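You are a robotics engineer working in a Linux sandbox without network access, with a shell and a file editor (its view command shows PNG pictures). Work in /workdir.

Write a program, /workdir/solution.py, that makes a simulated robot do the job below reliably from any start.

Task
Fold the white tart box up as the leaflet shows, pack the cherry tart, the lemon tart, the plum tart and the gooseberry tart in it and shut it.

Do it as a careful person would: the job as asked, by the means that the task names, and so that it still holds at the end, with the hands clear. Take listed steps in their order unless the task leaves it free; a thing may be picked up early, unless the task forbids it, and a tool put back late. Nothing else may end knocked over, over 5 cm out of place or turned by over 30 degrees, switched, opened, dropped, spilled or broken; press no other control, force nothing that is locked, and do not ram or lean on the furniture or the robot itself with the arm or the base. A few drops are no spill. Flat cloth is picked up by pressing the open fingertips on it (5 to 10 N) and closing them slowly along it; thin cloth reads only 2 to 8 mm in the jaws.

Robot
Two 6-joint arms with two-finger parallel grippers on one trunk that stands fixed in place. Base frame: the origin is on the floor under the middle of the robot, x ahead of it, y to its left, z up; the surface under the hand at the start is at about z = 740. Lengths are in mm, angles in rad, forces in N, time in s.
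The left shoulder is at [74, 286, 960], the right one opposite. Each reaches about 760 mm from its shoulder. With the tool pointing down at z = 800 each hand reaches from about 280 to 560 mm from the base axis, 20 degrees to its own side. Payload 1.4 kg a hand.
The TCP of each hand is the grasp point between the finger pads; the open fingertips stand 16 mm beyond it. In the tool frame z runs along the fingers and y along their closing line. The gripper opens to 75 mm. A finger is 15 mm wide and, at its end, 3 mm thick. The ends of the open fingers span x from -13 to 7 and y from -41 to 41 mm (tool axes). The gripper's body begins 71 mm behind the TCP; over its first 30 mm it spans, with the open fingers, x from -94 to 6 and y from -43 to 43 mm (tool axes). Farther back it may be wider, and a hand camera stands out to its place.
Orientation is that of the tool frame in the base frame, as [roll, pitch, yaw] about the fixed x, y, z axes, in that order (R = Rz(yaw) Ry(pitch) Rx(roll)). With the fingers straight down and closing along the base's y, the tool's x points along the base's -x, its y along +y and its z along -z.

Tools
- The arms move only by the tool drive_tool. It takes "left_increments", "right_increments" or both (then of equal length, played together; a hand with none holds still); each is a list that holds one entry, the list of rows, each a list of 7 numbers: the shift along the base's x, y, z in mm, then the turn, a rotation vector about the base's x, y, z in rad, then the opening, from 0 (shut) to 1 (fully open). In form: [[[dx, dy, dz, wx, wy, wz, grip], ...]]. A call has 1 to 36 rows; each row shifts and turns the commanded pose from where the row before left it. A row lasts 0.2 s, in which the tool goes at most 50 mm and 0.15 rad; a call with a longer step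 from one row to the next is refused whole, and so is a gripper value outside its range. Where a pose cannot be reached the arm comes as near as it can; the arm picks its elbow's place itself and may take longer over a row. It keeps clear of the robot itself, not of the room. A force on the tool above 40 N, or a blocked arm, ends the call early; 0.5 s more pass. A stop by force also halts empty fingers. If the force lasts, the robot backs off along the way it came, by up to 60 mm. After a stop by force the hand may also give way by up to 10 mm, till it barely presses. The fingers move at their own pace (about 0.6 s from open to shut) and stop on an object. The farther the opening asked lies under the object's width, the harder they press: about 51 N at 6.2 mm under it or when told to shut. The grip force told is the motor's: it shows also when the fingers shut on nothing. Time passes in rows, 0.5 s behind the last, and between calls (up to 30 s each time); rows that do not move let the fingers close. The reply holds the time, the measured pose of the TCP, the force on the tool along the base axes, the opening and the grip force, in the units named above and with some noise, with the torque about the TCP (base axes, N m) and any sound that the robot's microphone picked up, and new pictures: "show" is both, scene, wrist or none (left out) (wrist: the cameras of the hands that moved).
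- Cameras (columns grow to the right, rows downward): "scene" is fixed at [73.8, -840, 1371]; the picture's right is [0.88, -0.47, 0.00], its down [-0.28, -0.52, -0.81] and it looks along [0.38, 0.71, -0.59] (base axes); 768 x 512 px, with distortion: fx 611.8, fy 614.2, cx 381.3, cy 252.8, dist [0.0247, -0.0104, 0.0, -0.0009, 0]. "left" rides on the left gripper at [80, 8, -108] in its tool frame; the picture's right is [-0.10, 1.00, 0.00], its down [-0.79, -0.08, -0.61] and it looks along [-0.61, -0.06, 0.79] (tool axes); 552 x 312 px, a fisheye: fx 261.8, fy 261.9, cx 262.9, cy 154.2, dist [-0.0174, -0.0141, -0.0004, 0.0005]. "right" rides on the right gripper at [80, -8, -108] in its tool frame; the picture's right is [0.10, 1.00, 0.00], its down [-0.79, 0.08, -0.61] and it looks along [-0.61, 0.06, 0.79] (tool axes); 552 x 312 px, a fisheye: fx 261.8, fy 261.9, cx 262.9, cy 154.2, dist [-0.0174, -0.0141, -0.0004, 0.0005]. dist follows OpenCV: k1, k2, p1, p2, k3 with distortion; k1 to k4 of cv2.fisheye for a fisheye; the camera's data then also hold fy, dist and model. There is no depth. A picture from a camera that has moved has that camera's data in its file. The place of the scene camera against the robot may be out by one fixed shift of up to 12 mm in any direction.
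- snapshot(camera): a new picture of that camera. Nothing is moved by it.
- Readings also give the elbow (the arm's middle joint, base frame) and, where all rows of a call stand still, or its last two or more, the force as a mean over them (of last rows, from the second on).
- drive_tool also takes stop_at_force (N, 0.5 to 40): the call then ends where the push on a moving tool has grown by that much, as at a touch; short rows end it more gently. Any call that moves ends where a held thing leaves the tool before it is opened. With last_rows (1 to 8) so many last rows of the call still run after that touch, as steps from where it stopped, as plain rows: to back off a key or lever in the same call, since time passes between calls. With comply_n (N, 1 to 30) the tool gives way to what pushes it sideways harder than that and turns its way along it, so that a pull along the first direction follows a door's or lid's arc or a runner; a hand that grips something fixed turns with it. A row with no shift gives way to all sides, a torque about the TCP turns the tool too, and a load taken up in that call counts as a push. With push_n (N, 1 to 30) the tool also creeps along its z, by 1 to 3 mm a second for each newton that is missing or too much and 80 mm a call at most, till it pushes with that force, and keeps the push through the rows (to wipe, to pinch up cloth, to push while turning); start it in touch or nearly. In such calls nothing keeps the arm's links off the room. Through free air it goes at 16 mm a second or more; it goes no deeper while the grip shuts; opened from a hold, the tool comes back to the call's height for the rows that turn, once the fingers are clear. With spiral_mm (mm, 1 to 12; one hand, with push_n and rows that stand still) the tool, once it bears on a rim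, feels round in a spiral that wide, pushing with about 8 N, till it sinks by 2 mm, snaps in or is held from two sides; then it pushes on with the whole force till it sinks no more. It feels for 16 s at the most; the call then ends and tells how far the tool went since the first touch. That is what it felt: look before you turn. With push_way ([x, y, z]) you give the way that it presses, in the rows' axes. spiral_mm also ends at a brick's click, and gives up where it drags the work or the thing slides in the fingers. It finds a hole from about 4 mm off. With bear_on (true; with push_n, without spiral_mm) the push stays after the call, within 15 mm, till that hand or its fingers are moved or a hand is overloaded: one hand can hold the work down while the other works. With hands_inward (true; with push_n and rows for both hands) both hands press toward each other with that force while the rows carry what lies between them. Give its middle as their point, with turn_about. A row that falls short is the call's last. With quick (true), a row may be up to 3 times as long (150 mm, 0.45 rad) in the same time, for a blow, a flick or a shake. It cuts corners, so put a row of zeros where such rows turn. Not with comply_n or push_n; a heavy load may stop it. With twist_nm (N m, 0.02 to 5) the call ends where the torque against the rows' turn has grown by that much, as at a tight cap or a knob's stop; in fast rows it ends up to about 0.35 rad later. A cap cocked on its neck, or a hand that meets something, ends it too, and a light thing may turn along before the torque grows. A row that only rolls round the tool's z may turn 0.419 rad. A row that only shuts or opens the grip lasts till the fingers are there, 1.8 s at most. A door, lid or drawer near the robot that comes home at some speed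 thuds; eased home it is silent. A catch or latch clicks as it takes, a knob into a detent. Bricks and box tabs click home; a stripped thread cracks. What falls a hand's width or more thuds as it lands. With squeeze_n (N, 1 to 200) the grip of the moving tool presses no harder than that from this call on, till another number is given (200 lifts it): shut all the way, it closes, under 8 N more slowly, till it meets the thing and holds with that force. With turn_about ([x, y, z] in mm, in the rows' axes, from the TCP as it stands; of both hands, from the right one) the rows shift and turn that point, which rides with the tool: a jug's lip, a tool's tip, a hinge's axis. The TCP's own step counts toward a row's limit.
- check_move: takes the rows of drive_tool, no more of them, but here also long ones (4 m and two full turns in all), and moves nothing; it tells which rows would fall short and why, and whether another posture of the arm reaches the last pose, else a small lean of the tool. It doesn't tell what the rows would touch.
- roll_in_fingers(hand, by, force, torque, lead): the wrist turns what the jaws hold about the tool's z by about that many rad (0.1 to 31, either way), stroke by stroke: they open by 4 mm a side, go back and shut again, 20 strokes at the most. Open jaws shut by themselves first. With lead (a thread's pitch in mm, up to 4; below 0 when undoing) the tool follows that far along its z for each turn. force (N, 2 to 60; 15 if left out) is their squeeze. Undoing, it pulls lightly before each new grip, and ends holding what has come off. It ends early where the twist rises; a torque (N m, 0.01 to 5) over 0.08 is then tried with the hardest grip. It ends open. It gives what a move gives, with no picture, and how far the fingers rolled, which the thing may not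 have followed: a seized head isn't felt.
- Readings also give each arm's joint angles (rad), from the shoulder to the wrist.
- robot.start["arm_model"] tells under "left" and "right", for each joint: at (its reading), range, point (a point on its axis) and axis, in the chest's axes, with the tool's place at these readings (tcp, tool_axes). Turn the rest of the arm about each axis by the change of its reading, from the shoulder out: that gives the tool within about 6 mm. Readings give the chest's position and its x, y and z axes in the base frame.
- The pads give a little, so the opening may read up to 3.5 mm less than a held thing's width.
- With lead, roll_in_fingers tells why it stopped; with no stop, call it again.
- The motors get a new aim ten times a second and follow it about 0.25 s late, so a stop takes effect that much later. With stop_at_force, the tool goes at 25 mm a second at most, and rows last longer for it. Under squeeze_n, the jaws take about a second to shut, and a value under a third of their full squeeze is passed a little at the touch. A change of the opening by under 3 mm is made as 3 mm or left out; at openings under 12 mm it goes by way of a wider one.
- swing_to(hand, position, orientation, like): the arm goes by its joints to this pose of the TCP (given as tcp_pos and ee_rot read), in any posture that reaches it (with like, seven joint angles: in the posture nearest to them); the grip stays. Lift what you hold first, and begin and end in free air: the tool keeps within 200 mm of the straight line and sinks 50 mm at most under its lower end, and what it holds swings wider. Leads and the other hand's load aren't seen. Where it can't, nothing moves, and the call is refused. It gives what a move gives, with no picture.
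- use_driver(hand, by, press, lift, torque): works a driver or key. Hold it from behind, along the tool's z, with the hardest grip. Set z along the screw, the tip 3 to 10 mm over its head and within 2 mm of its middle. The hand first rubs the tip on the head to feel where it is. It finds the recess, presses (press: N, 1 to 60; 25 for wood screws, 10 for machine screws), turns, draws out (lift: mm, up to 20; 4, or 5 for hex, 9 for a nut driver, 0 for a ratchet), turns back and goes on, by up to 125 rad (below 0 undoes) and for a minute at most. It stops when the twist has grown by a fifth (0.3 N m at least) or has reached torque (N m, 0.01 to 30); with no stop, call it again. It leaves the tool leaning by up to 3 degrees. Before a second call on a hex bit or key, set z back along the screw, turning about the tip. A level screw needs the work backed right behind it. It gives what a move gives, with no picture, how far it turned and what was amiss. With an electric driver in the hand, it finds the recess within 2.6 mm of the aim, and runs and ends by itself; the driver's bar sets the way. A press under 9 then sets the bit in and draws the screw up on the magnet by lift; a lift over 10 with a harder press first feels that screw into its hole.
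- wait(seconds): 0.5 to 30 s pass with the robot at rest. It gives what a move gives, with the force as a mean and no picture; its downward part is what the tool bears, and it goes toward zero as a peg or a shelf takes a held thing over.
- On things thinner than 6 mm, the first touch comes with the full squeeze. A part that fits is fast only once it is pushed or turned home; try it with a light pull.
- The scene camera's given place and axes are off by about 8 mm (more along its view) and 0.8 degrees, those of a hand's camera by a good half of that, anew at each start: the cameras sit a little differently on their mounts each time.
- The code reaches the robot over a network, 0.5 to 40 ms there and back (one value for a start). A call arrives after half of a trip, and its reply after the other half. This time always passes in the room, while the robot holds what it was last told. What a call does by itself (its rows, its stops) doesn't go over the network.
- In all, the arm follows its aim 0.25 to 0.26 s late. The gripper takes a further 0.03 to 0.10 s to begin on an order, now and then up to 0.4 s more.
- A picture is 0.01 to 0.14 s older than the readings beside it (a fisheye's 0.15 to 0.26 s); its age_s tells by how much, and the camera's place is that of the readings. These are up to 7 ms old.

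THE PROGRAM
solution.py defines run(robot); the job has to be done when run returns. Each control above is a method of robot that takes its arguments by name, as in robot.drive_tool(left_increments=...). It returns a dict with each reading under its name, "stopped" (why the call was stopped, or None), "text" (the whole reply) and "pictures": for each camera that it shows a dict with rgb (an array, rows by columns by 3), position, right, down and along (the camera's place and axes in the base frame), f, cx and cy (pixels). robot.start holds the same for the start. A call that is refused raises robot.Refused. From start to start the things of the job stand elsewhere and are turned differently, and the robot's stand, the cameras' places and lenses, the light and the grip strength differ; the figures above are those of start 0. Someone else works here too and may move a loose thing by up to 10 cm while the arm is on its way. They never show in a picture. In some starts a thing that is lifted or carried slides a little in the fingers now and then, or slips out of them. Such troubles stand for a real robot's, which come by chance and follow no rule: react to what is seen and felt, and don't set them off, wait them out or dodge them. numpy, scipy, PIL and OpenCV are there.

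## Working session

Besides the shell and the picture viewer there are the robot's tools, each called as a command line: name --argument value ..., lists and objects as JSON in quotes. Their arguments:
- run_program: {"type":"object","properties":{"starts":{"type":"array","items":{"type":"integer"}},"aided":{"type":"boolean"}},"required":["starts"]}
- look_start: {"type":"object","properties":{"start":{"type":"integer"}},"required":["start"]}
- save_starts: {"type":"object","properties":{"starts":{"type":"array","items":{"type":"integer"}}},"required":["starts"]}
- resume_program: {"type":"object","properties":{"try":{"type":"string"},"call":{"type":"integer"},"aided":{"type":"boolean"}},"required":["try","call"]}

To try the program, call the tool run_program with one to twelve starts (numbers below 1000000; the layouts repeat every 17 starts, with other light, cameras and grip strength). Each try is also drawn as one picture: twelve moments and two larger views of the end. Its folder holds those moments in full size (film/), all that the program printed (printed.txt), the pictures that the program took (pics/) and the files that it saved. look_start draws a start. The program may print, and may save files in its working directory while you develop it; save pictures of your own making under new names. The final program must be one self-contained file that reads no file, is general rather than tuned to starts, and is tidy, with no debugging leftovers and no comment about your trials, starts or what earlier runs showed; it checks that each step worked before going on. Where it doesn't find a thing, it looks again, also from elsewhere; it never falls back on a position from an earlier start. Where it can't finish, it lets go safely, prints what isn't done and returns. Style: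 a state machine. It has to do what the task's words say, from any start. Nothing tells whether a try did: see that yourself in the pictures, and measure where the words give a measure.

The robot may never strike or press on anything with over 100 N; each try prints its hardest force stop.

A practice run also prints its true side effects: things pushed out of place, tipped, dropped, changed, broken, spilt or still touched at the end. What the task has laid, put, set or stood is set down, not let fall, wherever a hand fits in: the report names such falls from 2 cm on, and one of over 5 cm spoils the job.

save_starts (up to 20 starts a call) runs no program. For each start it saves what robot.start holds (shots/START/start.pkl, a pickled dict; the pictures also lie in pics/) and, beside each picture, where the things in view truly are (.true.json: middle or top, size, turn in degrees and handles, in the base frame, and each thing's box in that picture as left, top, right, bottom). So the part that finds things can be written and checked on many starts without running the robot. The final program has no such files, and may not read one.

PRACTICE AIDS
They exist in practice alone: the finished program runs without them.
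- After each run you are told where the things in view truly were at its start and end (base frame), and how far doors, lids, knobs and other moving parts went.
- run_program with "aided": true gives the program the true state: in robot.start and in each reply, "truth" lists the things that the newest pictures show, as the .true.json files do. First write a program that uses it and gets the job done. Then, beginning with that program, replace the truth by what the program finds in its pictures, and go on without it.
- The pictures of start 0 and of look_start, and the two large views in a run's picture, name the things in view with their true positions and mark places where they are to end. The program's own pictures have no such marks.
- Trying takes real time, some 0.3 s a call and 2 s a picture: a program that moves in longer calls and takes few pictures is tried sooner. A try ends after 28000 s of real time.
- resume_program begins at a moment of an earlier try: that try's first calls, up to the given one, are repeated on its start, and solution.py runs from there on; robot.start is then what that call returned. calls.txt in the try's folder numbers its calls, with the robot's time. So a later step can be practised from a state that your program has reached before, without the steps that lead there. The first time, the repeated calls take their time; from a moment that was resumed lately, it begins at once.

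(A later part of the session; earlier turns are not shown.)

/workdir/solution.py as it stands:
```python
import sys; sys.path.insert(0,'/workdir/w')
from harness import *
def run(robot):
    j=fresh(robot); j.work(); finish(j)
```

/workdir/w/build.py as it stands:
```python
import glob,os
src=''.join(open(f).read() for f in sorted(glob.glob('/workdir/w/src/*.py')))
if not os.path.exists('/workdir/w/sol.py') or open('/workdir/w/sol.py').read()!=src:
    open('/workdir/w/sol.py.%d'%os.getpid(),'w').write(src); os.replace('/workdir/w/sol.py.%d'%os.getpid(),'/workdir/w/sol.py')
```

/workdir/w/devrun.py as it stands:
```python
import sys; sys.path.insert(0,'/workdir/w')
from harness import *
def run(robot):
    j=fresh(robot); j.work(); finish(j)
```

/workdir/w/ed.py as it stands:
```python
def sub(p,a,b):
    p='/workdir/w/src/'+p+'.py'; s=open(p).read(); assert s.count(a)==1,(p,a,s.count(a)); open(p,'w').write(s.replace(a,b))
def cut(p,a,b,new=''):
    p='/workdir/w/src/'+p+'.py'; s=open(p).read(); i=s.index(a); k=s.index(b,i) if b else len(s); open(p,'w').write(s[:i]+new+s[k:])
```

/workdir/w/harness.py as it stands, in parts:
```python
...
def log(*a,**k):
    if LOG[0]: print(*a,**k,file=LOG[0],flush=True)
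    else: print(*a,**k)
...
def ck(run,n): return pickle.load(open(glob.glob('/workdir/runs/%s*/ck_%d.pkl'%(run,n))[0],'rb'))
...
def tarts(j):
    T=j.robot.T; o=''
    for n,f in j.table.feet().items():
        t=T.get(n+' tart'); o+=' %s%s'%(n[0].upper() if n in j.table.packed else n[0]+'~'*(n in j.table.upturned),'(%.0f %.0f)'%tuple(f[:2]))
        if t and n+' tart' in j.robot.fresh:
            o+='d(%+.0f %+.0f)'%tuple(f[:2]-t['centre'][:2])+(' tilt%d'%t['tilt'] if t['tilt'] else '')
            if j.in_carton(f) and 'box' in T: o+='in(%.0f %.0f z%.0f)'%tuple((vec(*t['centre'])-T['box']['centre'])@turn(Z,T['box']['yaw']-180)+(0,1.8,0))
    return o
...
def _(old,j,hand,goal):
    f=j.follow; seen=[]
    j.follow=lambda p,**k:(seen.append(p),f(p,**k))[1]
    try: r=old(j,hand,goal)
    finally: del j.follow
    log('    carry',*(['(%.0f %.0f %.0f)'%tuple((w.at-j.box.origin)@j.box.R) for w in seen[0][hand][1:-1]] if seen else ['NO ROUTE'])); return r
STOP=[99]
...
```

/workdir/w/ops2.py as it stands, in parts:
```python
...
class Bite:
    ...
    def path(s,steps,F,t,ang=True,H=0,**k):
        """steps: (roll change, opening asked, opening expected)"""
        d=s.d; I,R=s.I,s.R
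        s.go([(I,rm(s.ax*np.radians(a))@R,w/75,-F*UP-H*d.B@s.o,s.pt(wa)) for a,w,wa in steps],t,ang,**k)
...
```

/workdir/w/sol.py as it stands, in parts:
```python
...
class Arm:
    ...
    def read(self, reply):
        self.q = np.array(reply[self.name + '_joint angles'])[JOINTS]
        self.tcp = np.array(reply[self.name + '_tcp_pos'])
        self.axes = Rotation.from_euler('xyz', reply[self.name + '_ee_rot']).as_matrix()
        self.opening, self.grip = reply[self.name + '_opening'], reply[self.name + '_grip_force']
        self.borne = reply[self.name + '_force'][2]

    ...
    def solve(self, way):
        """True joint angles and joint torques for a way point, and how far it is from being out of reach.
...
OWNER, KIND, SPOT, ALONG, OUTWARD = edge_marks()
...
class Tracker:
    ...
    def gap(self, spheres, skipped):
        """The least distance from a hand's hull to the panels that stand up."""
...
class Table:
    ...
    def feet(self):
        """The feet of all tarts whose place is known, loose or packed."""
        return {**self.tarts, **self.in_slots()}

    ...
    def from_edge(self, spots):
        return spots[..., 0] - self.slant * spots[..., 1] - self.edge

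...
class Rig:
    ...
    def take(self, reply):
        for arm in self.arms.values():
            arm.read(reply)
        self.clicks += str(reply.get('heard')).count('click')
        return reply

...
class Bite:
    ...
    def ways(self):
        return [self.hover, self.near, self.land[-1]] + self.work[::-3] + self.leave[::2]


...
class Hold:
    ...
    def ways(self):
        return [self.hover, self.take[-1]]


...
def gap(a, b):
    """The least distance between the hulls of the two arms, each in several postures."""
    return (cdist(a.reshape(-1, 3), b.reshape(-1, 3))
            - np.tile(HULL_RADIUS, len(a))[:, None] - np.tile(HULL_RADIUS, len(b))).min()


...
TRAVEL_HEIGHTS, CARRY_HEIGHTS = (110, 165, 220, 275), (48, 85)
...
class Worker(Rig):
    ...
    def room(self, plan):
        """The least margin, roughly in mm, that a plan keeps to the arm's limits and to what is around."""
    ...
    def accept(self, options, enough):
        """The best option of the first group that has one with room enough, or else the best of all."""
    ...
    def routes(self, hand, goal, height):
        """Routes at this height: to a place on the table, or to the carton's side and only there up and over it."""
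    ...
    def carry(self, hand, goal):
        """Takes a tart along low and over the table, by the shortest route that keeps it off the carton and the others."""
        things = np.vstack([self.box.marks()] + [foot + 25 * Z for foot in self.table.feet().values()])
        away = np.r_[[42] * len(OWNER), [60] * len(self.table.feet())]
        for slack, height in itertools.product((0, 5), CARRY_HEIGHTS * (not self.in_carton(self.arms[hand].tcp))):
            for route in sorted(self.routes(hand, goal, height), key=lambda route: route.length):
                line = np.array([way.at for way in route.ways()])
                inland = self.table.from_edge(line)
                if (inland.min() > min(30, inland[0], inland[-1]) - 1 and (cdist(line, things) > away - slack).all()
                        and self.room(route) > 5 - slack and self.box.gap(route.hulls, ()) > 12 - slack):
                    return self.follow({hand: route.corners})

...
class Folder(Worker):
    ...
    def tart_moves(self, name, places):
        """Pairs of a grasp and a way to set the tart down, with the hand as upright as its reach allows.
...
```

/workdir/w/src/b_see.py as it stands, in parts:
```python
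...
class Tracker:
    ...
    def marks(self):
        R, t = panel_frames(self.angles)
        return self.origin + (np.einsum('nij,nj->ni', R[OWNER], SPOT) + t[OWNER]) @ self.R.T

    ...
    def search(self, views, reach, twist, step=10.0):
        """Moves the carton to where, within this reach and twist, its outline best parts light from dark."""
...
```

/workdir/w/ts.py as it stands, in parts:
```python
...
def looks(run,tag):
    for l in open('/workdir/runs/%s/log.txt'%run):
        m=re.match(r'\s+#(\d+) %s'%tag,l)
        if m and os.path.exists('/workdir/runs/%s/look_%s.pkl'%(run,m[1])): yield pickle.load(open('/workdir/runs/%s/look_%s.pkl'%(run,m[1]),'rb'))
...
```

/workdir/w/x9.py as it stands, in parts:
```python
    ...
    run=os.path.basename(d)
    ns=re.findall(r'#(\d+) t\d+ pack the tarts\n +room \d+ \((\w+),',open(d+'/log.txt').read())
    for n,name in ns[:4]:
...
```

```bash
cd /workdir/w; export OMP_NUM_THREADS=1 OPENBLAS_NUM_THREADS=1; cat > x44.py <<'E'
from harness import *
import re
for run in sys.argv[1:]:
    run=run.replace('s','_start'); L=open('/workdir/runs/%s/log.txt'%run).read().split('\n')
    for i,l in enumerate(L):
        if 'NO ROUTE' in l:
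            k=max(m for m in range(i) if L[m].startswith('#')); n=int(L[k].split()[0][1:]); j=ck(run,n); j.table.__dict__.setdefault('slant',0)
            print(run,L[k],L[k+1],j.box.origin,'back %.0f lid %.0f'%(j.box['back'],j.box['lid']))
            if 'pack' not in L[k]: continue
            name=re.search(r'\((\w+),',L[k+1]).group(1); take,put=j.accept(j.tart_moves(name,j.slots),14); hand=take.hand; arm=j.arms[hand]
            arm.aim=arm.solve(take.down._replace(at=take.down.at+25*Z))[0]-arm.offset; arm.force=0*Z; del j.table.tarts[name]; goal=put.hover
            things = np.vstack([j.box.marks()] + [foot + 25 * Z for foot in j.table.feet().values()])
            away = np.r_[[42] * len(OWNER), [60] * len(j.table.feet())]; res=[]
            print('  foot',(take.foot-j.box.origin)@j.box.R,'others',[((f-j.box.origin)@j.box.R)[:2].round().tolist() for f in j.table.tarts.values()])
            for h in CARRY_HEIGHTS:
                for r in j.routes(hand,goal,h):
                    line=np.array([w.at for w in r.ways()]); inl=j.table.from_edge(line); D=cdist(line,things)-away
                    a=inl.min()-min(30,inl[0],inl[-1])+1; b=D[:,:len(OWNER)].min(); b2=D[:,len(OWNER):].min(initial=99)
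                    if min(a,b,b2)<-25: continue
                    c=j.room(r); d=j.box.gap(r.hulls,())-7 if hasattr(r,'hulls') else -99
                    res.append((min(a,b+5,b2+5,c,d),'h%d edge %.0f box %.0f tart %.0f room %.0f gap %.0f'%(h,a,b+5,b2+5,c,d),[((w.at-j.box.origin)@j.box.R).round().tolist() for w in r.corners[2:-1]]))
            for x in sorted(res,key=lambda x:-x[0])[:2]: print('  ',x[1:])
E
python x44.py 111s108 111s113 103s104 103s108 103s111 103s113 | grep -v "^    room" | cut -c1-220
```

```text
111_start108 #842 t1712 pack the tarts     room 14 (plum,right,55,5,75) (plum,right,138,5,64) [387.8   2.9 739.4] back 43 lid 12
  foot [-156.9 -429.9    0.6] others []
   ('h85 edge 31 box 35 tart 54 room 2 gap -1', [[-150.0, 30.0, 86.0], [-150.0, 30.0, 118.0]])
   ('h85 edge 38 box 11 tart 52 room 6 gap -1', [[-150.0, -250.0, 86.0], [-150.0, -90.0, 86.0], [-150.0, -90.0, 118.0]])
111_start113 #823 t1763 put the tart down     room 20 (cherry,left,-135,5,64) [413.8   7.3 739.7] back 44 lid 13
103_start104 #902 t1688 pack the tarts     room 17 (plum,right,140,5,64) (plum,right,140,5,64) [394.   -0.1 739.2] back 43 lid 12
  foot [ 32.1 -39.1   3. ] others []
   ('h85 edge 128 box -4 tart 4 room 6 gap 16', [[-0.0, 150.0, 86.0], [-7.0, 142.0, 118.0]])
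   ('h85 edge 128 box -4 tart 4 room 14 gap 14', [[-0.0, 150.0, 86.0], [-7.0, 142.0, 118.0]])
103_start108 #704 t1533 pack the tarts     room 20 (gooseberry,right,-14,5,75) (gooseberry,right,-25,5,64) [377.5  19.  739.5] back 45 lid 9
  foot [  21.8 -420.2    0.5] others [[-3.0, 293.0], [-61.0, -498.0]]
   ('h85 edge 133 box 6 tart 59 room 3 gap -1', [[150.0, -250.0, 85.0], [131.0, -97.0, 85.0], [122.0, -101.0, 118.0]])
   ('h85 edge 133 box 37 tart 52 room -2 gap 8', [[165.0, -251.0, 85.0], [166.0, -25.0, 85.0], [157.0, -29.0, 118.0]])
103_start108 #786 t1676 pack the tarts     room 19 (plum,right,-19,5,75) (plum,right,50,5,64) [377.4  19.  739.5] back 46 lid 8
  foot [  -7.3 -440.1    0.5] others [[-3.0, 297.0]]
   ('h85 edge 140 box 3 tart 79 room 3 gap -0', [[150.0, -250.0, 85.0], [141.0, -94.0, 85.0], [131.0, -97.0, 118.0]])
   ('h85 edge 140 box 22 tart 64 room 3 gap -1', [[150.0, -250.0, 85.0], [132.0, -30.0, 85.0], [124.0, -34.0, 118.0]])
103_start111 #908 t1934 put the tart down     room 20 (plum,right,49,5,64) [373.1   1.6 739.5] back 44 lid 9
103_start113 #756 t1646 pack the tarts     room 19 (plum,left,-32,5,64) (plum,left,-32,5,64) [405.    7.1 739.4] back 46 lid 10
  foot [-42.8  27.3   3. ] others [[-20.0, 442.0], [49.0, -472.0]]
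   ('h85 edge 14 box -4 tart 32 room 13 gap 15', [[150.0, 30.0, 86.0], [141.0, 34.0, 118.0]])
   ('h85 edge 14 box -4 tart 32 room 15 gap 15', [[150.0, 30.0, 86.0], [141.0, 34.0, 118.0]])
```

```bash
cd /workdir/w; export OMP_NUM_THREADS=1 OPENBLAS_NUM_THREADS=1; cat > /tmp/e.py <<'E'
import sys; sys.path.insert(0,'/workdir/w')
from ed import *
sub('e_job',"itertools.product((0, 5), CARRY_HEIGHTS","itertools.product((0, 5, 9), CARRY_HEIGHTS")
sub('e_job',"self.room(route) > 5 - slack and","self.room(route) > max(0, 5 - slack) and")
E
python /tmp/e.py; python dry2.py 11 6 | grep -E "!call|NO PLAN|UPSET|Stopped|Error|dry done|NO ROUTE|carry"; cp -r src src_old8; cp devrun.py ../solution.py
```

```text
    carry (207 295 48) (90 150 48) (90 150 111)
    carry (119 -408 48) (190 -251 48) (200 -20 48) (191 -25 118)
    carry (-24 437 48) (-0 150 48) (-0 150 118)
    carry (-23 -411 85) (205 -252 85) (216 -24 85) (207 -29 116)
11 dry done 653 calls 4893 rows 26 s
    carry (-22 -401 48) (71 -529 48)
    carry (113 309 48) (0 150 48) (0 150 118)
    carry (64 -405 85) (175 -250 85) (166 -94 85) (157 -98 118)
    carry (-7 -497 85) (175 -250 85) (166 -25 85) (158 -30 116)
    carry (-19 301 48) (0 150 48) (0 150 116)
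6 dry done 670 calls 4882 rows 21 s
```

run_program --starts '[108,116,119,129,120,121,123,124,126,127,131,146]' --aided true

```text
start 108: the program ran to its end; ended at 1735 s after 838 calls; force stops 0; side effects: none; picture: runs/112_start108/film.png
truly, at the start (base frame, mm): white tart box middle [347.0, 43.0, 741.0], turned 174.0 degrees; cherry tart middle [350.0, 306.0, 750.0], turned 8.0 degrees; white tart box inside top [347.0, 41.0, 743.0], turned 174.0 degrees; lemon tart middle [482.0, 314.0, 750.0], turned -10.0 degrees; plum tart middle [283.0, -355.0, 750.0], turned 31.0 degrees; gooseberry tart middle [433.0, -400.0, 750.0], turned -162.0 degrees; white tart box wall top middle [361.0, 183.0, 741.0], turned to -0.0 degrees (shut 90.0, open 0.0); white tart box inner wall middle [364.0, 212.0, 741.0], turned to -0.0 degrees (shut 90.0, open 0.0); white tart box front wall middle [358.0, 155.0, 741.0], turned to -0.0 degrees (shut 90.0, open 0.0); white tart box lid middle [325.0, -175.0, 741.0], turned to 0.0 degrees (shut 90.0, open 0.0); white tart box back wall middle [336.0, -69.0, 741.0], turned to -0.0 degrees (shut 90.0, open 0.0); white tart box right lid wing middle [228.0, -169.0, 741.0], turned to 0.0 degrees (shut 90.0, open 0.0); white tart box left front ear middle [465.0, 144.0, 741.0], turned to -0.0 degrees (shut 90.0, open 0.0); white tart box right back ear middle [229.0, -57.0, 741.0], turned to 0.0 degrees (shut 90.0, open 0.0); white tart box right front ear middle [252.0, 166.0, 741.0], turned to -0.0 degrees (shut 90.0, open 0.0); white tart box left lid wing middle [421.0, -188.0, 741.0], turned to 0.0 degrees (shut 90.0, open 0.0)
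truly, at the end (base frame, mm): white tart box middle [370.0, 7.0, 741.0], turned 176.0 degrees; white tart box wall top middle [375.0, 90.0, 793.0], turned to 87.6 degrees (shut 90.0, open 0.0); white tart box front wall middle [375.0, 93.0, 767.0], turned to 89.4 degrees (shut 90.0, open 0.0); white tart box inner wall middle [375.0, 86.0, 768.0], turned to 91.6 degrees (shut 90.0, open 0.0); white tart box lid flap middle [374.0, 82.0, 771.0], turned to 87.2 degrees (shut 90.0, open 0.0); white tart box back wall middle [364.0, -81.0, 767.0], turned to 87.5 degrees (shut 90.0, open 0.0); white tart box right side middle [288.0, 12.0, 767.0], turned to 89.3 degrees (shut 90.0, open 0.0); white tart box right lid wing middle [292.0, 8.0, 773.0], turned to 87.8 degrees (shut 90.0, open 0.0); white tart box lid middle [369.0, 0.0, 792.0], turned to 92.5 degrees (shut 90.0, open 0.0)
truly, parts that move: white tart box wall top turns from 90 (shut) to 0 (open) degrees: -0 at the start, -0 to 89.3 on the way, 87.6 at the end; white tart box inner wall turns from 90 (shut) to 0 (open) degrees: -0 at the start, -0 to 132.3 on the way, 91.6 at the end; white tart box front wall turns from 90 (shut) to 0 (open) degrees: -0 at the start, -1.2 to 90.6 on the way, 89.4 at the end; white tart box lid turns from 90 (shut) to 0 (open) degrees: 0 at the start, -4.9 to 92.5 on the way, 92.5 at the end; white tart box back wall turns from 90 (shut) to 0 (open) degrees: -0 at the start, -2 to 90.5 on the way, 87.5 at the end; white tart box right lid wing turns from 90 (shut) to 0 (open) degrees: 0 at the start, 0 to 145.8 on the way, 87.8 at the end; white tart box left front ear turns from 90 (shut) to 0 (open) degrees: -0 at the start, -2.9 to 151.8 on the way, 89.6 at the end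; white tart box right back ear turns from 90 (shut) to 0 (open) degrees: 0 at the start, -2.8 to 150.9 on the way, 89.4 at the end
The box is folded, packed and shut.

start 116: the program ran to its end; ended at 1703 s after 836 calls; force stops 1, the hardest at 40 N; side effects: none; picture: runs/112_start116/film.png
truly, at the start (base frame, mm): white tart box middle [415.0, 48.0, 741.0], turned 170.0 degrees; cherry tart middle [440.0, 441.0, 750.0], turned 147.0 degrees; white tart box inside top [414.0, 47.0, 743.0], turned 170.0 degrees; lemon tart middle [543.0, 373.0, 750.0], turned -117.0 degrees; plum tart middle [332.0, -360.0, 750.0], turned -134.0 degrees; gooseberry tart middle [640.0, -308.0, 750.0], turned 64.0 degrees; white tart box right lid wing middle [279.0, -153.0, 741.0], turned to 0.0 degrees (shut 90.0, open 0.0); white tart box lid middle [375.0, -167.0, 741.0], turned to 0.0 degrees (shut 90.0, open 0.0); white tart box right back ear middle [289.0, -42.0, 741.0], turned to 0.0 degrees (shut 90.0, open 0.0); white tart box back wall middle [394.0, -62.0, 741.0], turned to -0.0 degrees (shut 90.0, open 0.0); white tart box lid flap middle [356.0, -268.0, 741.0], turned to 0.0 degrees (shut 90.0, open 0.0); white tart box right front ear middle [330.0, 178.0, 741.0], turned to -0.0 degrees (shut 90.0, open 0.0); white tart box left lid wing middle [469.0, -188.0, 741.0], turned to 0.0 degrees (shut 90.0, open 0.0); white tart box right side middle [309.0, 68.0, 741.0], turned to -0.0 degrees (shut 90.0, open 0.0); white tart box left back ear middle [499.0, -81.0, 741.0], turned to 0.0 degrees (shut 90.0, open 0.0); white tart box front wall middle [435.0, 159.0, 741.0], turned to -0.0 degrees (shut 90.0, open 0.0)
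truly, at the end (base frame, mm): white tart box middle [363.0, 6.0, 741.0], turned -175.0 degrees; white tart box wall top middle [355.0, 89.0, 793.0], turned to 88.7 degrees (shut 90.0, open 0.0); white tart box front wall middle [354.0, 92.0, 767.0], turned to 89.4 degrees (shut 90.0, open 0.0); white tart box right back ear middle [318.0, -82.0, 767.0], turned to 89.5 degrees (shut 90.0, open 0.0); white tart box inner wall middle [355.0, 85.0, 767.0], turned to 90.5 degrees (shut 90.0, open 0.0); white tart box lid flap middle [355.0, 81.0, 771.0], turned to 87.0 degrees (shut 90.0, open 0.0); white tart box back wall middle [371.0, -82.0, 767.0], turned to 87.5 degrees (shut 90.0, open 0.0); white tart box right lid wing middle [286.0, -6.0, 772.0], turned to 87.9 degrees (shut 90.0, open 0.0); white tart box lid middle [363.0, -1.0, 792.0], turned to 92.7 degrees (shut 90.0, open 0.0); white tart box right side middle [281.0, -2.0, 767.0], turned to 89.3 degrees (shut 90.0, open 0.0)
truly, parts that move: white tart box right lid wing turns from 90 (shut) to 0 (open) degrees: 0 at the start, 0 to 150.6 on the way, 87.9 at the end; white tart box lid turns from 90 (shut) to 0 (open) degrees: 0 at the start, -8 to 92.7 on the way, 92.7 at the end; white tart box right back ear turns from 90 (shut) to 0 (open) degrees: 0 at the start, 0 to 152 on the way, 89.5 at the end; white tart box back wall turns from 90 (shut) to 0 (open) degrees: -0 at the start, -2.5 to 90.5 on the way, 87.5 at the end; white tart box lid flap turns from 90 (shut) to 0 (open) degrees: 0 at the start, 0 to 113 on the way, 87 at the end; white tart box right front ear turns from 90 (shut) to 0 (open) degrees: -0 at the start, -0.1 to 151.3 on the way, 89.6 at the end; white tart box left lid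 wing turns from 90 (shut) to 0 (open) degrees: 0 at the start, 0 to 152.9 on the way, 90.8 at the end; white tart box right side turns from 90 (shut) to 0 (open) degrees: -0 at the start, -0 to 133.2 on the way, 89.3 at the end
The box is folded, packed and shut.

start 119: the program ran to its end; ended at 1569 s after 773 calls; force stops 0; side effects: none; picture: runs/112_start119/film.png
truly, at the start (base frame, mm): white tart box middle [400.0, -35.0, 741.0], turned 166.0 degrees; cherry tart middle [277.0, 249.0, 750.0], turned 91.0 degrees; white tart box inside top [400.0, -37.0, 743.0], turned 166.0 degrees; lemon tart middle [389.0, 315.0, 750.0], turned 48.0 degrees; plum tart middle [322.0, -435.0, 750.0], turned 148.0 degrees; gooseberry tart middle [442.0, -520.0, 750.0], turned 14.0 degrees; white tart box lid middle [349.0, -248.0, 741.0], turned to 0.0 degrees (shut 90.0, open 0.0); white tart box right lid wing middle [254.0, -229.0, 741.0], turned to 0.0 degrees (shut 90.0, open 0.0); white tart box back wall middle [374.0, -144.0, 741.0], turned to -0.0 degrees (shut 90.0, open 0.0); white tart box right back ear middle [270.0, -119.0, 741.0], turned to 0.0 degrees (shut 90.0, open 0.0); white tart box lid flap middle [325.0, -348.0, 741.0], turned to 0.0 degrees (shut 90.0, open 0.0); white tart box left lid wing middle [442.0, -274.0, 741.0], turned to 0.0 degrees (shut 90.0, open 0.0); white tart box left back ear middle [478.0, -169.0, 741.0], turned to 0.0 degrees (shut 90.0, open 0.0); white tart box right front ear middle [322.0, 99.0, 741.0], turned to -0.0 degrees (shut 90.0, open 0.0); white tart box right side middle [296.0, -10.0, 741.0], turned to -0.0 degrees (shut 90.0, open 0.0); white tart box front wall middle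 [426.0, 74.0, 741.0], turned to -0.0 degrees (shut 90.0, open 0.0)
truly, at the end (base frame, mm): white tart box middle [392.0, -7.0, 741.0], turned 179.0 degrees; white tart box wall top middle [393.0, 76.0, 793.0], turned to 86.8 degrees (shut 90.0, open 0.0); white tart box front wall middle [393.0, 80.0, 767.0], turned to 89.4 degrees (shut 90.0, open 0.0); white tart box inner wall middle [393.0, 73.0, 768.0], turned to 92.4 degrees (shut 90.0, open 0.0); white tart box lid flap middle [393.0, 68.0, 772.0], turned to 87.3 degrees (shut 90.0, open 0.0); white tart box back wall middle [391.0, -95.0, 767.0], turned to 87.5 degrees (shut 90.0, open 0.0); white tart box right side middle [310.0, -6.0, 767.0], turned to 89.2 degrees (shut 90.0, open 0.0); white tart box right lid wing middle [314.0, -10.0, 773.0], turned to 87.8 degrees (shut 90.0, open 0.0); white tart box lid middle [392.0, -14.0, 793.0], turned to 92.4 degrees (shut 90.0, open 0.0)
truly, parts that move: white tart box lid turns from 90 (shut) to 0 (open) degrees: 0 at the start, -6.7 to 92.4 on the way, 92.4 at the end; white tart box right lid wing turns from 90 (shut) to 0 (open) degrees: 0 at the start, 0 to 143.6 on the way, 87.8 at the end; white tart box back wall turns from 90 (shut) to 0 (open) degrees: -0 at the start, -0.4 to 90.5 on the way, 87.5 at the end; white tart box right back ear turns from 90 (shut) to 0 (open) degrees: 0 at the start, -0.1 to 152 on the way, 89.4 at the end; white tart box lid flap turns from 90 (shut) to 0 (open) degrees: 0 at the start, 0 to 113 on the way, 87.3 at the end; white tart box left lid wing turns from 90 (shut) to 0 (open) degrees: 0 at the start, 0 to 151.8 on the way, 90.2 at the end; white tart box left back ear turns from 90 (shut) to 0 (open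) degrees: 0 at the start, -3.7 to 151 on the way, 89.4 at the end; white tart box right front ear turns from 90 (shut) to 0 (open) degrees: -0 at the start, -0 to 152.2 on the way, 89.6 at the end
The box is folded, packed and shut.

start 129: the program ran to its end; ended at 1823 s after 897 calls; force stops 0; side effects: none; picture: runs/112_start129/film.png
truly, at the start (base frame, mm): white tart box middle [470.0, -90.0, 741.0], turned -160.0 degrees; cherry tart middle [412.0, 238.0, 750.0], turned 17.0 degrees; white tart box inside top [470.0, -92.0, 743.0], turned -160.0 degrees; lemon tart middle [570.0, 330.0, 750.0], turned -44.0 degrees; plum tart middle [409.0, -449.0, 750.0], turned -56.0 degrees; gooseberry tart middle [722.0, -441.0, 750.0], turned -77.0 degrees; white tart box right front ear middle [331.0, -21.0, 741.0], turned to -0.0 degrees (shut 90.0, open 0.0); white tart box inner wall middle [412.0, 69.0, 741.0], turned to -0.0 degrees (shut 90.0, open 0.0); white tart box wall top middle [422.0, 43.0, 741.0], turned to -0.0 degrees (shut 90.0, open 0.0); white tart box front wall middle [431.0, 16.0, 741.0], turned to -0.0 degrees (shut 90.0, open 0.0); white tart box right side middle [369.0, -127.0, 741.0], turned to 0.0 degrees (shut 90.0, open 0.0); white tart box right back ear middle [407.0, -232.0, 741.0], turned to 0.0 degrees (shut 90.0, open 0.0); white tart box left front ear middle [532.0, 52.0, 741.0], turned to -0.0 degrees (shut 90.0, open 0.0); white tart box right lid wing middle [454.0, -332.0, 741.0], turned to 0.0 degrees (shut 90.0, open 0.0); white tart box back wall middle [508.0, -196.0, 741.0], turned to -0.0 degrees (shut 90.0, open 0.0); white tart box left side middle [570.0, -54.0, 741.0], turned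 to -0.0 degrees (shut 90.0, open 0.0)
truly, at the end (base frame, mm): white tart box middle [410.0, -16.0, 741.0], turned -180.0 degrees; white tart box right back ear middle [358.0, -100.0, 767.0], turned to 89.6 degrees (shut 90.0, open 0.0); white tart box wall top middle [410.0, 67.0, 793.0], turned to 82.4 degrees (shut 90.0, open 0.0); white tart box front wall middle [410.0, 71.0, 767.0], turned to 89.5 degrees (shut 90.0, open 0.0); white tart box back wall middle [411.0, -104.0, 767.0], turned to 87.5 degrees (shut 90.0, open 0.0); white tart box inner wall middle [410.0, 63.0, 768.0], turned to 96.7 degrees (shut 90.0, open 0.0); white tart box lid flap middle [410.0, 59.0, 771.0], turned to 87.1 degrees (shut 90.0, open 0.0); white tart box right lid wing middle [333.0, -20.0, 772.0], turned to 87.9 degrees (shut 90.0, open 0.0); white tart box lid middle [410.0, -23.0, 792.0], turned to 92.6 degrees (shut 90.0, open 0.0); white tart box right side middle [329.0, -17.0, 767.0], turned to 89.3 degrees (shut 90.0, open 0.0)
truly, parts that move: white tart box right front ear turns from 90 (shut) to 0 (open) degrees: -0 at the start, -0 to 151.6 on the way, 89.6 at the end; white tart box inner wall turns from 90 (shut) to 0 (open) degrees: -0 at the start, -0 to 129.5 on the way, 96.7 at the end; white tart box wall top turns from 90 (shut) to 0 (open) degrees: -0 at the start, -0.1 to 84.3 on the way, 82.4 at the end; white tart box front wall turns from 90 (shut) to 0 (open) degrees: -0 at the start, -0 to 90.6 on the way, 89.5 at the end; white tart box right side turns from 90 (shut) to 0 (open) degrees: 0 at the start, 0 to 131 on the way, 89.3 at the end; white tart box right back ear turns from 90 (shut) to 0 (open) degrees: 0 at the start, 0 to 152.5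 on the way, 89.6 at the end; white tart box left front ear turns from 90 (shut) to 0 (open) degrees: -0 at the start, -3.3 to 151.3 on the way, 89.6 at the end; white tart box right lid wing turns from 90 (shut) to 0 (open) degrees: 0 at the start, 0 to 158.2 on the way, 87.9 at the end
The box is folded, packed and shut.

start 120: the program ran to its end; ended at 1721 s after 848 calls; force stops 0; side effects: none; picture: runs/112_start120/film.png
truly, at the start (base frame, mm): white tart box middle [403.0, -16.0, 741.0], turned -144.0 degrees; cherry tart middle [388.0, 229.0, 750.0], turned 53.0 degrees; white tart box inside top [404.0, -17.0, 743.0], turned -144.0 degrees; lemon tart middle [663.0, 286.0, 750.0], turned -63.0 degrees; plum tart middle [396.0, -387.0, 750.0], turned 173.0 degrees; gooseberry tart middle [533.0, -503.0, 750.0], turned -99.0 degrees; white tart box front wall middle [337.0, 75.0, 741.0], turned to -0.0 degrees (shut 90.0, open 0.0); white tart box wall top middle [320.0, 98.0, 741.0], turned to -0.0 degrees (shut 90.0, open 0.0); white tart box inner wall middle [303.0, 121.0, 741.0], turned to -0.0 degrees (shut 90.0, open 0.0); white tart box right front ear middle [250.0, 12.0, 741.0], turned to -0.0 degrees (shut 90.0, open 0.0); white tart box left front ear middle [423.0, 138.0, 741.0], turned to -0.0 degrees (shut 90.0, open 0.0); white tart box right back ear middle [382.0, -169.0, 741.0], turned to 0.0 degrees (shut 90.0, open 0.0); white tart box right side middle [316.0, -79.0, 741.0], turned to -0.0 degrees (shut 90.0, open 0.0); white tart box left side middle [489.0, 47.0, 741.0], turned to -0.0 degrees (shut 90.0, open 0.0); white tart box right lid wing middle [456.0, -253.0, 741.0], turned to 0.0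 degrees (shut 90.0, open 0.0); white tart box back wall middle [469.0, -107.0, 741.0], turned to -0.0 degrees (shut 90.0, open 0.0)
truly, at the end (base frame, mm): white tart box middle [383.0, 22.0, 741.0], turned 177.0 degrees; white tart box wall top middle [387.0, 106.0, 793.0], turned to 85.9 degrees (shut 90.0, open 0.0); white tart box front wall middle [387.0, 109.0, 767.0], turned to 89.4 degrees (shut 90.0, open 0.0); white tart box inner wall middle [387.0, 102.0, 768.0], turned to 93.3 degrees (shut 90.0, open 0.0); white tart box lid flap middle [387.0, 97.0, 771.0], turned to 87.1 degrees (shut 90.0, open 0.0); white tart box back wall middle [379.0, -65.0, 767.0], turned to 87.5 degrees (shut 90.0, open 0.0); white tart box right side middle [302.0, 26.0, 767.0], turned to 89.3 degrees (shut 90.0, open 0.0); white tart box right lid wing middle [306.0, 22.0, 772.0], turned to 88.3 degrees (shut 90.0, open 0.0); white tart box lid middle [383.0, 15.0, 792.0], turned to 92.6 degrees (shut 90.0, open 0.0)
truly, parts that move: white tart box front wall turns from 90 (shut) to 0 (open) degrees: -0 at the start, -0.6 to 90.6 on the way, 89.4 at the end; white tart box wall top turns from 90 (shut) to 0 (open) degrees: -0 at the start, -0.1 to 87.6 on the way, 85.9 at the end; white tart box inner wall turns from 90 (shut) to 0 (open) degrees: -0 at the start, -0 to 140.1 on the way, 93.3 at the end; white tart box right front ear turns from 90 (shut) to 0 (open) degrees: -0 at the start, -0 to 151.8 on the way, 89.6 at the end; white tart box left front ear turns from 90 (shut) to 0 (open) degrees: -0 at the start, -4 to 151.3 on the way, 89.6 at the end; white tart box right back ear turns from 90 (shut) to 0 (open) degrees: 0 at the start, 0 to 151.1 on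 the way, 89.4 at the end; white tart box right side turns from 90 (shut) to 0 (open) degrees: -0 at the start, -0 to 130.7 on the way, 89.3 at the end; white tart box left side turns from 90 (shut) to 0 (open) degrees: -0 at the start, -0 to 136.5 on the way, 89.3 at the end
The box is folded, packed and shut.

start 121: the program ran to its end; ended at 1727 s after 853 calls; force stops 0; side effects: none; picture: runs/112_start121/film.png
truly, at the start (base frame, mm): white tart box middle [396.0, 153.0, 741.0], turned -174.0 degrees; cherry tart middle [506.0, 485.0, 750.0], turned 120.0 degrees; white tart box inside top [396.0, 152.0, 743.0], turned -174.0 degrees; lemon tart middle [518.0, 394.0, 750.0], turned -88.0 degrees; plum tart middle [449.0, -249.0, 750.0], turned -151.0 degrees; gooseberry tart middle [342.0, -296.0, 750.0], turned -133.0 degrees; white tart box wall top middle [381.0, 294.0, 741.0], turned to -0.0 degrees (shut 90.0, open 0.0); white tart box inner wall middle [379.0, 322.0, 741.0], turned to -0.0 degrees (shut 90.0, open 0.0); white tart box right lid wing middle [322.0, -78.0, 741.0], turned to 0.0 degrees (shut 90.0, open 0.0); white tart box front wall middle [384.0, 265.0, 741.0], turned to -0.0 degrees (shut 90.0, open 0.0); white tart box right back ear middle [301.0, 31.0, 741.0], turned to 0.0 degrees (shut 90.0, open 0.0); white tart box right front ear middle [278.0, 255.0, 741.0], turned to -0.0 degrees (shut 90.0, open 0.0); white tart box lid middle [418.0, -65.0, 741.0], turned to 0.0 degrees (shut 90.0, open 0.0); white tart box back wall middle [407.0, 42.0, 741.0], turned to -0.0 degrees (shut 90.0, open 0.0); white tart box left front ear middle [491.0, 276.0, 741.0], turned to -0.0 degrees (shut 90.0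, open 0.0); white tart box right side middle [289.0, 143.0, 741.0], turned to -0.0 degrees (shut 90.0, open 0.0)
truly, at the end (base frame, mm): white tart box middle [381.0, 3.0, 741.0], turned -179.0 degrees; white tart box wall top middle [379.0, 86.0, 793.0], turned to 86.8 degrees (shut 90.0, open 0.0); white tart box front wall middle [379.0, 90.0, 767.0], turned to 89.4 degrees (shut 90.0, open 0.0); white tart box inner wall middle [379.0, 83.0, 768.0], turned to 92.4 degrees (shut 90.0, open 0.0); white tart box back wall middle [383.0, -85.0, 767.0], turned to 87.5 degrees (shut 90.0, open 0.0); white tart box lid flap middle [379.0, 78.0, 772.0], turned to 87.4 degrees (shut 90.0, open 0.0); white tart box lid middle [381.0, -4.0, 793.0], turned to 92.2 degrees (shut 90.0, open 0.0); white tart box right lid wing middle [303.0, -3.0, 773.0], turned to 87.8 degrees (shut 90.0, open 0.0); white tart box right side middle [299.0, 1.0, 767.0], turned to 89.2 degrees (shut 90.0, open 0.0)
truly, parts that move: white tart box wall top turns from 90 (shut) to 0 (open) degrees: -0 at the start, -1.3 to 88.7 on the way, 86.8 at the end; white tart box inner wall turns from 90 (shut) to 0 (open) degrees: -0 at the start, -0 to 143.9 on the way, 92.4 at the end; white tart box right lid wing turns from 90 (shut) to 0 (open) degrees: 0 at the start, 0 to 148.4 on the way, 87.8 at the end; white tart box front wall turns from 90 (shut) to 0 (open) degrees: -0 at the start, -0.7 to 90.6 on the way, 89.4 at the end; white tart box right back ear turns from 90 (shut) to 0 (open) degrees: 0 at the start, 0 to 151.5 on the way, 89.5 at the end; white tart box right front ear turns from 90 (shut) to 0 (open) degrees: -0 at the start, -0.3 to 151.9 on the way, 89.6 at the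 end; white tart box lid turns from 90 (shut) to 0 (open) degrees: 0 at the start, -5 to 92.2 on the way, 92.2 at the end; white tart box back wall turns from 90 (shut) to 0 (open) degrees: -0 at the start, -1.1 to 90.5 on the way, 87.5 at the end
The box is folded, packed and shut.

start 123: the program ran to its end; ended at 1913 s after 979 calls; force stops 0; side effects: none; picture: runs/112_start123/film.png
truly, at the start (base frame, mm): white tart box middle [512.0, 156.0, 741.0], turned 170.0 degrees; cherry tart middle [384.0, 476.0, 750.0], turned -158.0 degrees; white tart box inside top [512.0, 154.0, 743.0], turned 170.0 degrees; lemon tart middle [701.0, 379.0, 750.0], turned 97.0 degrees; plum tart middle [406.0, -256.0, 750.0], turned 76.0 degrees; gooseberry tart middle [349.0, -337.0, 750.0], turned -92.0 degrees; white tart box right lid wing middle [378.0, -46.0, 741.0], turned to 0.0 degrees (shut 90.0, open 0.0); white tart box right side middle [407.0, 175.0, 741.0], turned to -0.0 degrees (shut 90.0, open 0.0); white tart box right front ear middle [427.0, 285.0, 741.0], turned to -0.0 degrees (shut 90.0, open 0.0); white tart box lid flap middle [456.0, -161.0, 741.0], turned to 0.0 degrees (shut 90.0, open 0.0); white tart box lid middle [474.0, -60.0, 741.0], turned to 0.0 degrees (shut 90.0, open 0.0); white tart box right back ear middle [388.0, 65.0, 741.0], turned to 0.0 degrees (shut 90.0, open 0.0); white tart box front wall middle [532.0, 266.0, 741.0], turned to -0.0 degrees (shut 90.0, open 0.0); white tart box wall top middle [537.0, 295.0, 741.0], turned to -0.0 degrees (shut 90.0, open 0.0); white tart box inner wall middle [542.0, 323.0, 741.0], turned to -0.0 degrees (shut 90.0, open 0.0); white tart box back wall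 middle [493.0, 45.0, 741.0], turned to -0.0 degrees (shut 90.0, open 0.0)
truly, at the end (base frame, mm): white tart box middle [377.0, 7.0, 741.0], turned -176.0 degrees; white tart box wall top middle [372.0, 90.0, 793.0], turned to 87.9 degrees (shut 90.0, open 0.0); white tart box right back ear middle [330.0, -80.0, 767.0], turned to 89.5 degrees (shut 90.0, open 0.0); white tart box back wall middle [383.0, -81.0, 767.0], turned to 87.5 degrees (shut 90.0, open 0.0); white tart box front wall middle [372.0, 94.0, 767.0], turned to 89.4 degrees (shut 90.0, open 0.0); white tart box inner wall middle [372.0, 87.0, 768.0], turned to 91.2 degrees (shut 90.0, open 0.0); white tart box lid flap middle [373.0, 82.0, 772.0], turned to 87.4 degrees (shut 90.0, open 0.0); white tart box right lid wing middle [300.0, -2.0, 773.0], turned to 87.8 degrees (shut 90.0, open 0.0); white tart box lid middle [378.0, 0.0, 793.0], turned to 92.2 degrees (shut 90.0, open 0.0); white tart box right side middle [296.0, 2.0, 767.0], turned to 89.2 degrees (shut 90.0, open 0.0)
truly, parts that move: white tart box right lid wing turns from 90 (shut) to 0 (open) degrees: 0 at the start, 0 to 148 on the way, 87.8 at the end; white tart box right side turns from 90 (shut) to 0 (open) degrees: -0 at the start, -0 to 134.9 on the way, 89.2 at the end; white tart box right front ear turns from 90 (shut) to 0 (open) degrees: -0 at the start, -1.2 to 152.8 on the way, 89.6 at the end; white tart box lid flap turns from 90 (shut) to 0 (open) degrees: 0 at the start, 0 to 116.3 on the way, 87.4 at the end; white tart box lid turns from 90 (shut) to 0 (open) degrees: 0 at the start, -7.4 to 92.2 on the way, 92.2 at the end; white tart box right back ear turns from 90 (shut) to 0 (open) degrees: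 0 at the start, -1.2 to 151.8 on the way, 89.5 at the end; white tart box front wall turns from 90 (shut) to 0 (open) degrees: -0 at the start, -0.3 to 91.1 on the way, 89.4 at the end; white tart box wall top turns from 90 (shut) to 0 (open) degrees: -0 at the start, -0.4 to 89.7 on the way, 87.9 at the end
The box is folded, packed and shut.

start 124: the program ran to its end; ended at 1823 s after 907 calls; force stops 0; side effects: none; picture: runs/112_start124/film.png
truly, at the start (base frame, mm): white tart box middle [480.0, -38.0, 741.0], turned -174.0 degrees; cherry tart middle [453.0, 383.0, 750.0], turned -130.0 degrees; white tart box inside top [480.0, -40.0, 743.0], turned -174.0 degrees; lemon tart middle [583.0, 246.0, 750.0], turned 121.0 degrees; plum tart middle [340.0, -350.0, 750.0], turned 123.0 degrees; gooseberry tart middle [588.0, -476.0, 750.0], turned -50.0 degrees; white tart box lid flap middle [511.0, -358.0, 741.0], turned to 0.0 degrees (shut 90.0, open 0.0); white tart box right lid wing middle [405.0, -269.0, 741.0], turned to 0.0 degrees (shut 90.0, open 0.0); white tart box lid middle [501.0, -256.0, 741.0], turned to 0.0 degrees (shut 90.0, open 0.0); white tart box inner wall middle [463.0, 131.0, 741.0], turned to -0.0 degrees (shut 90.0, open 0.0)
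truly, at the end (base frame, mm): white tart box middle [382.0, 0.0, 741.0], turned 176.0 degrees; white tart box wall top middle [388.0, 83.0, 793.0], turned to 78.7 degrees (shut 90.0, open 0.0); white tart box front wall middle [389.0, 86.0, 767.0], turned to 89.6 degrees (shut 90.0, open 0.0); white tart box inner wall middle [388.0, 79.0, 769.0], turned to 100.3 degrees (shut 90.0, open 0.0); white tart box lid flap middle [388.0, 75.0, 770.0], turned to 86.7 degrees (shut 90.0, open 0.0); white tart box back wall middle [376.0, -88.0, 767.0], turned to 87.6 degrees (shut 90.0, open 0.0); white tart box right side middle [301.0, 6.0, 767.0], turned to 89.3 degrees (shut 90.0, open 0.0); white tart box right lid wing middle [304.0, 2.0, 772.0], turned to 87.9 degrees (shut 90.0, open 0.0); white tart box lid middle [382.0, -7.0, 792.0], turned to 93.0 degrees (shut 90.0, open 0.0)
truly, parts that move: white tart box lid flap turns from 90 (shut) to 0 (open) degrees: 0 at the start, 0 to 114.2 on the way, 86.7 at the end; white tart box right lid wing turns from 90 (shut) to 0 (open) degrees: 0 at the start, 0 to 138.8 on the way, 87.9 at the end; white tart box lid turns from 90 (shut) to 0 (open) degrees: 0 at the start, -7.3 to 93 on the way, 93 at the end; white tart box inner wall turns from 90 (shut) to 0 (open) degrees: -0 at the start, -0 to 139.4 on the way, 100.3 at the end; white tart box right back ear turns from 90 (shut) to 0 (open) degrees: 0 at the start, 0 to 151.9 on the way, 89.6 at the end; white tart box back wall turns from 90 (shut) to 0 (open) degrees: -0 at the start, -1.1 to 90.5 on the way, 87.6 at the end; white tart box wall top turns from 90 (shut) to 0 (open) degrees: -0 at the start, -0.1 to 80.4 on the way, 78.7 at the end; white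 tart box right front ear turns from 90 (shut) to 0 (open) degrees: -0 at the start, -0 to 152 on the way, 89.6 at the end
The box is folded, packed and shut.

start 126: the program ran to its end; ended at 1882 s after 910 calls; force stops 1, the hardest at 40 N; side effects: gk tart0 broken; picture: runs/112_start126/film.png
truly, at the start (base frame, mm): white tart box middle [479.0, 126.0, 741.0], turned -168.0 degrees; cherry tart middle [382.0, 394.0, 750.0], turned 69.0 degrees; white tart box inside top [479.0, 124.0, 743.0], turned -168.0 degrees; lemon tart middle [607.0, 351.0, 750.0], turned 92.0 degrees; plum tart middle [403.0, -309.0, 750.0], turned 112.0 degrees; gooseberry tart middle [490.0, -374.0, 750.0], turned 157.0 degrees; white tart box inner wall middle [445.0, 292.0, 741.0], turned to -0.0 degrees (shut 90.0, open 0.0); white tart box right front ear middle [352.0, 215.0, 741.0], turned to -0.0 degrees (shut 90.0, open 0.0); white tart box lid flap middle [543.0, -189.0, 741.0], turned to 0.0 degrees (shut 90.0, open 0.0); white tart box wall top middle [451.0, 264.0, 741.0], turned to -0.0 degrees (shut 90.0, open 0.0); white tart box front wall middle [457.0, 236.0, 741.0], turned to -0.0 degrees (shut 90.0, open 0.0); white tart box right lid wing middle [429.0, -112.0, 741.0], turned to 0.0 degrees (shut 90.0, open 0.0)
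truly, at the end (base frame, mm): white tart box middle [374.0, 2.0, 741.0], turned -177.0 degrees; white tart box wall top middle [370.0, 85.0, 793.0], turned to 88.2 degrees (shut 90.0, open 0.0); white tart box front wall middle [369.0, 89.0, 767.0], turned to 89.4 degrees (shut 90.0, open 0.0); white tart box back wall middle [379.0, -86.0, 767.0], turned to 87.5 degrees (shut 90.0, open 0.0); white tart box inner wall middle [370.0, 81.0, 768.0], turned to 91.0 degrees (shut 90.0, open 0.0); white tart box lid flap middle [370.0, 77.0, 770.0], turned to 86.8 degrees (shut 90.0, open 0.0); white tart box right lid wing middle [297.0, -7.0, 772.0], turned to 87.9 degrees (shut 90.0, open 0.0); white tart box lid middle [375.0, -5.0, 792.0], turned to 93.0 degrees (shut 90.0, open 0.0); white tart box right side middle [293.0, -3.0, 767.0], turned to 89.3 degrees (shut 90.0, open 0.0)
truly, parts that move: white tart box inner wall turns from 90 (shut) to 0 (open) degrees: -0 at the start, -0 to 130.8 on the way, 91 at the end; white tart box right front ear turns from 90 (shut) to 0 (open) degrees: -0 at the start, -0 to 152.3 on the way, 89.6 at the end; white tart box lid flap turns from 90 (shut) to 0 (open) degrees: 0 at the start, 0 to 116.1 on the way, 86.8 at the end; white tart box wall top turns from 90 (shut) to 0 (open) degrees: -0 at the start, -0.9 to 90 on the way, 88.2 at the end; white tart box front wall turns from 90 (shut) to 0 (open) degrees: -0 at the start, -1.2 to 91.2 on the way, 89.4 at the end; white tart box right lid wing turns from 90 (shut) to 0 (open) degrees: 0 at the start, 0 to 143 on the way, 87.9 at the end; white tart box right side turns from 90 (shut) to 0 (open) degrees: -0 at the start, -0 to 131.5 on the way, 89.3 at the end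; white tart box lid turns from 90 (shut) to 0 (open) degrees: 0 at the start, -5.9 to 93 on the way, 93 at the end
The box is folded, packed and shut.

start 127: the program ran to its end; ended at 1799 s after 911 calls; force stops 1, the hardest at 40 N; side effects: none; picture: runs/112_start127/film.png
truly, at the start (base frame, mm): white tart box middle [358.0, -24.0, 741.0], turned 150.0 degrees; cherry tart middle [227.0, 286.0, 750.0], turned 148.0 degrees; white tart box inside top [357.0, -25.0, 743.0], turned 150.0 degrees; lemon tart middle [513.0, 181.0, 750.0], turned -129.0 degrees; plum tart middle [320.0, -409.0, 750.0], turned -8.0 degrees; gooseberry tart middle [402.0, -350.0, 750.0], turned -74.0 degrees; white tart box right side middle [265.0, 30.0, 741.0], turned to -0.0 degrees (shut 90.0, open 0.0); white tart box right front ear middle [322.0, 127.0, 741.0], turned to -0.0 degrees (shut 90.0, open 0.0); white tart box left lid wing middle [330.0, -265.0, 741.0], turned to 0.0 degrees (shut 90.0, open 0.0); white tart box lid middle [248.0, -214.0, 741.0], turned to 0.0 degrees (shut 90.0, open 0.0); white tart box left back ear middle [395.0, -174.0, 741.0], turned to 0.0 degrees (shut 90.0, open 0.0); white tart box back wall middle [302.0, -121.0, 741.0], turned to -0.0 degrees (shut 90.0, open 0.0); white tart box right back ear middle [209.0, -67.0, 741.0], turned to 0.0 degrees (shut 90.0, open 0.0); white tart box front wall middle [414.0, 73.0, 741.0], turned to -0.0 degrees (shut 90.0, open 0.0); white tart box wall top middle [429.0, 98.0, 741.0], turned to -0.0 degrees (shut 90.0, open 0.0); white tart box lid flap middle [197.0, -302.0, 741.0], turned to 0.0 degrees (shut 90.0, open 0.0)
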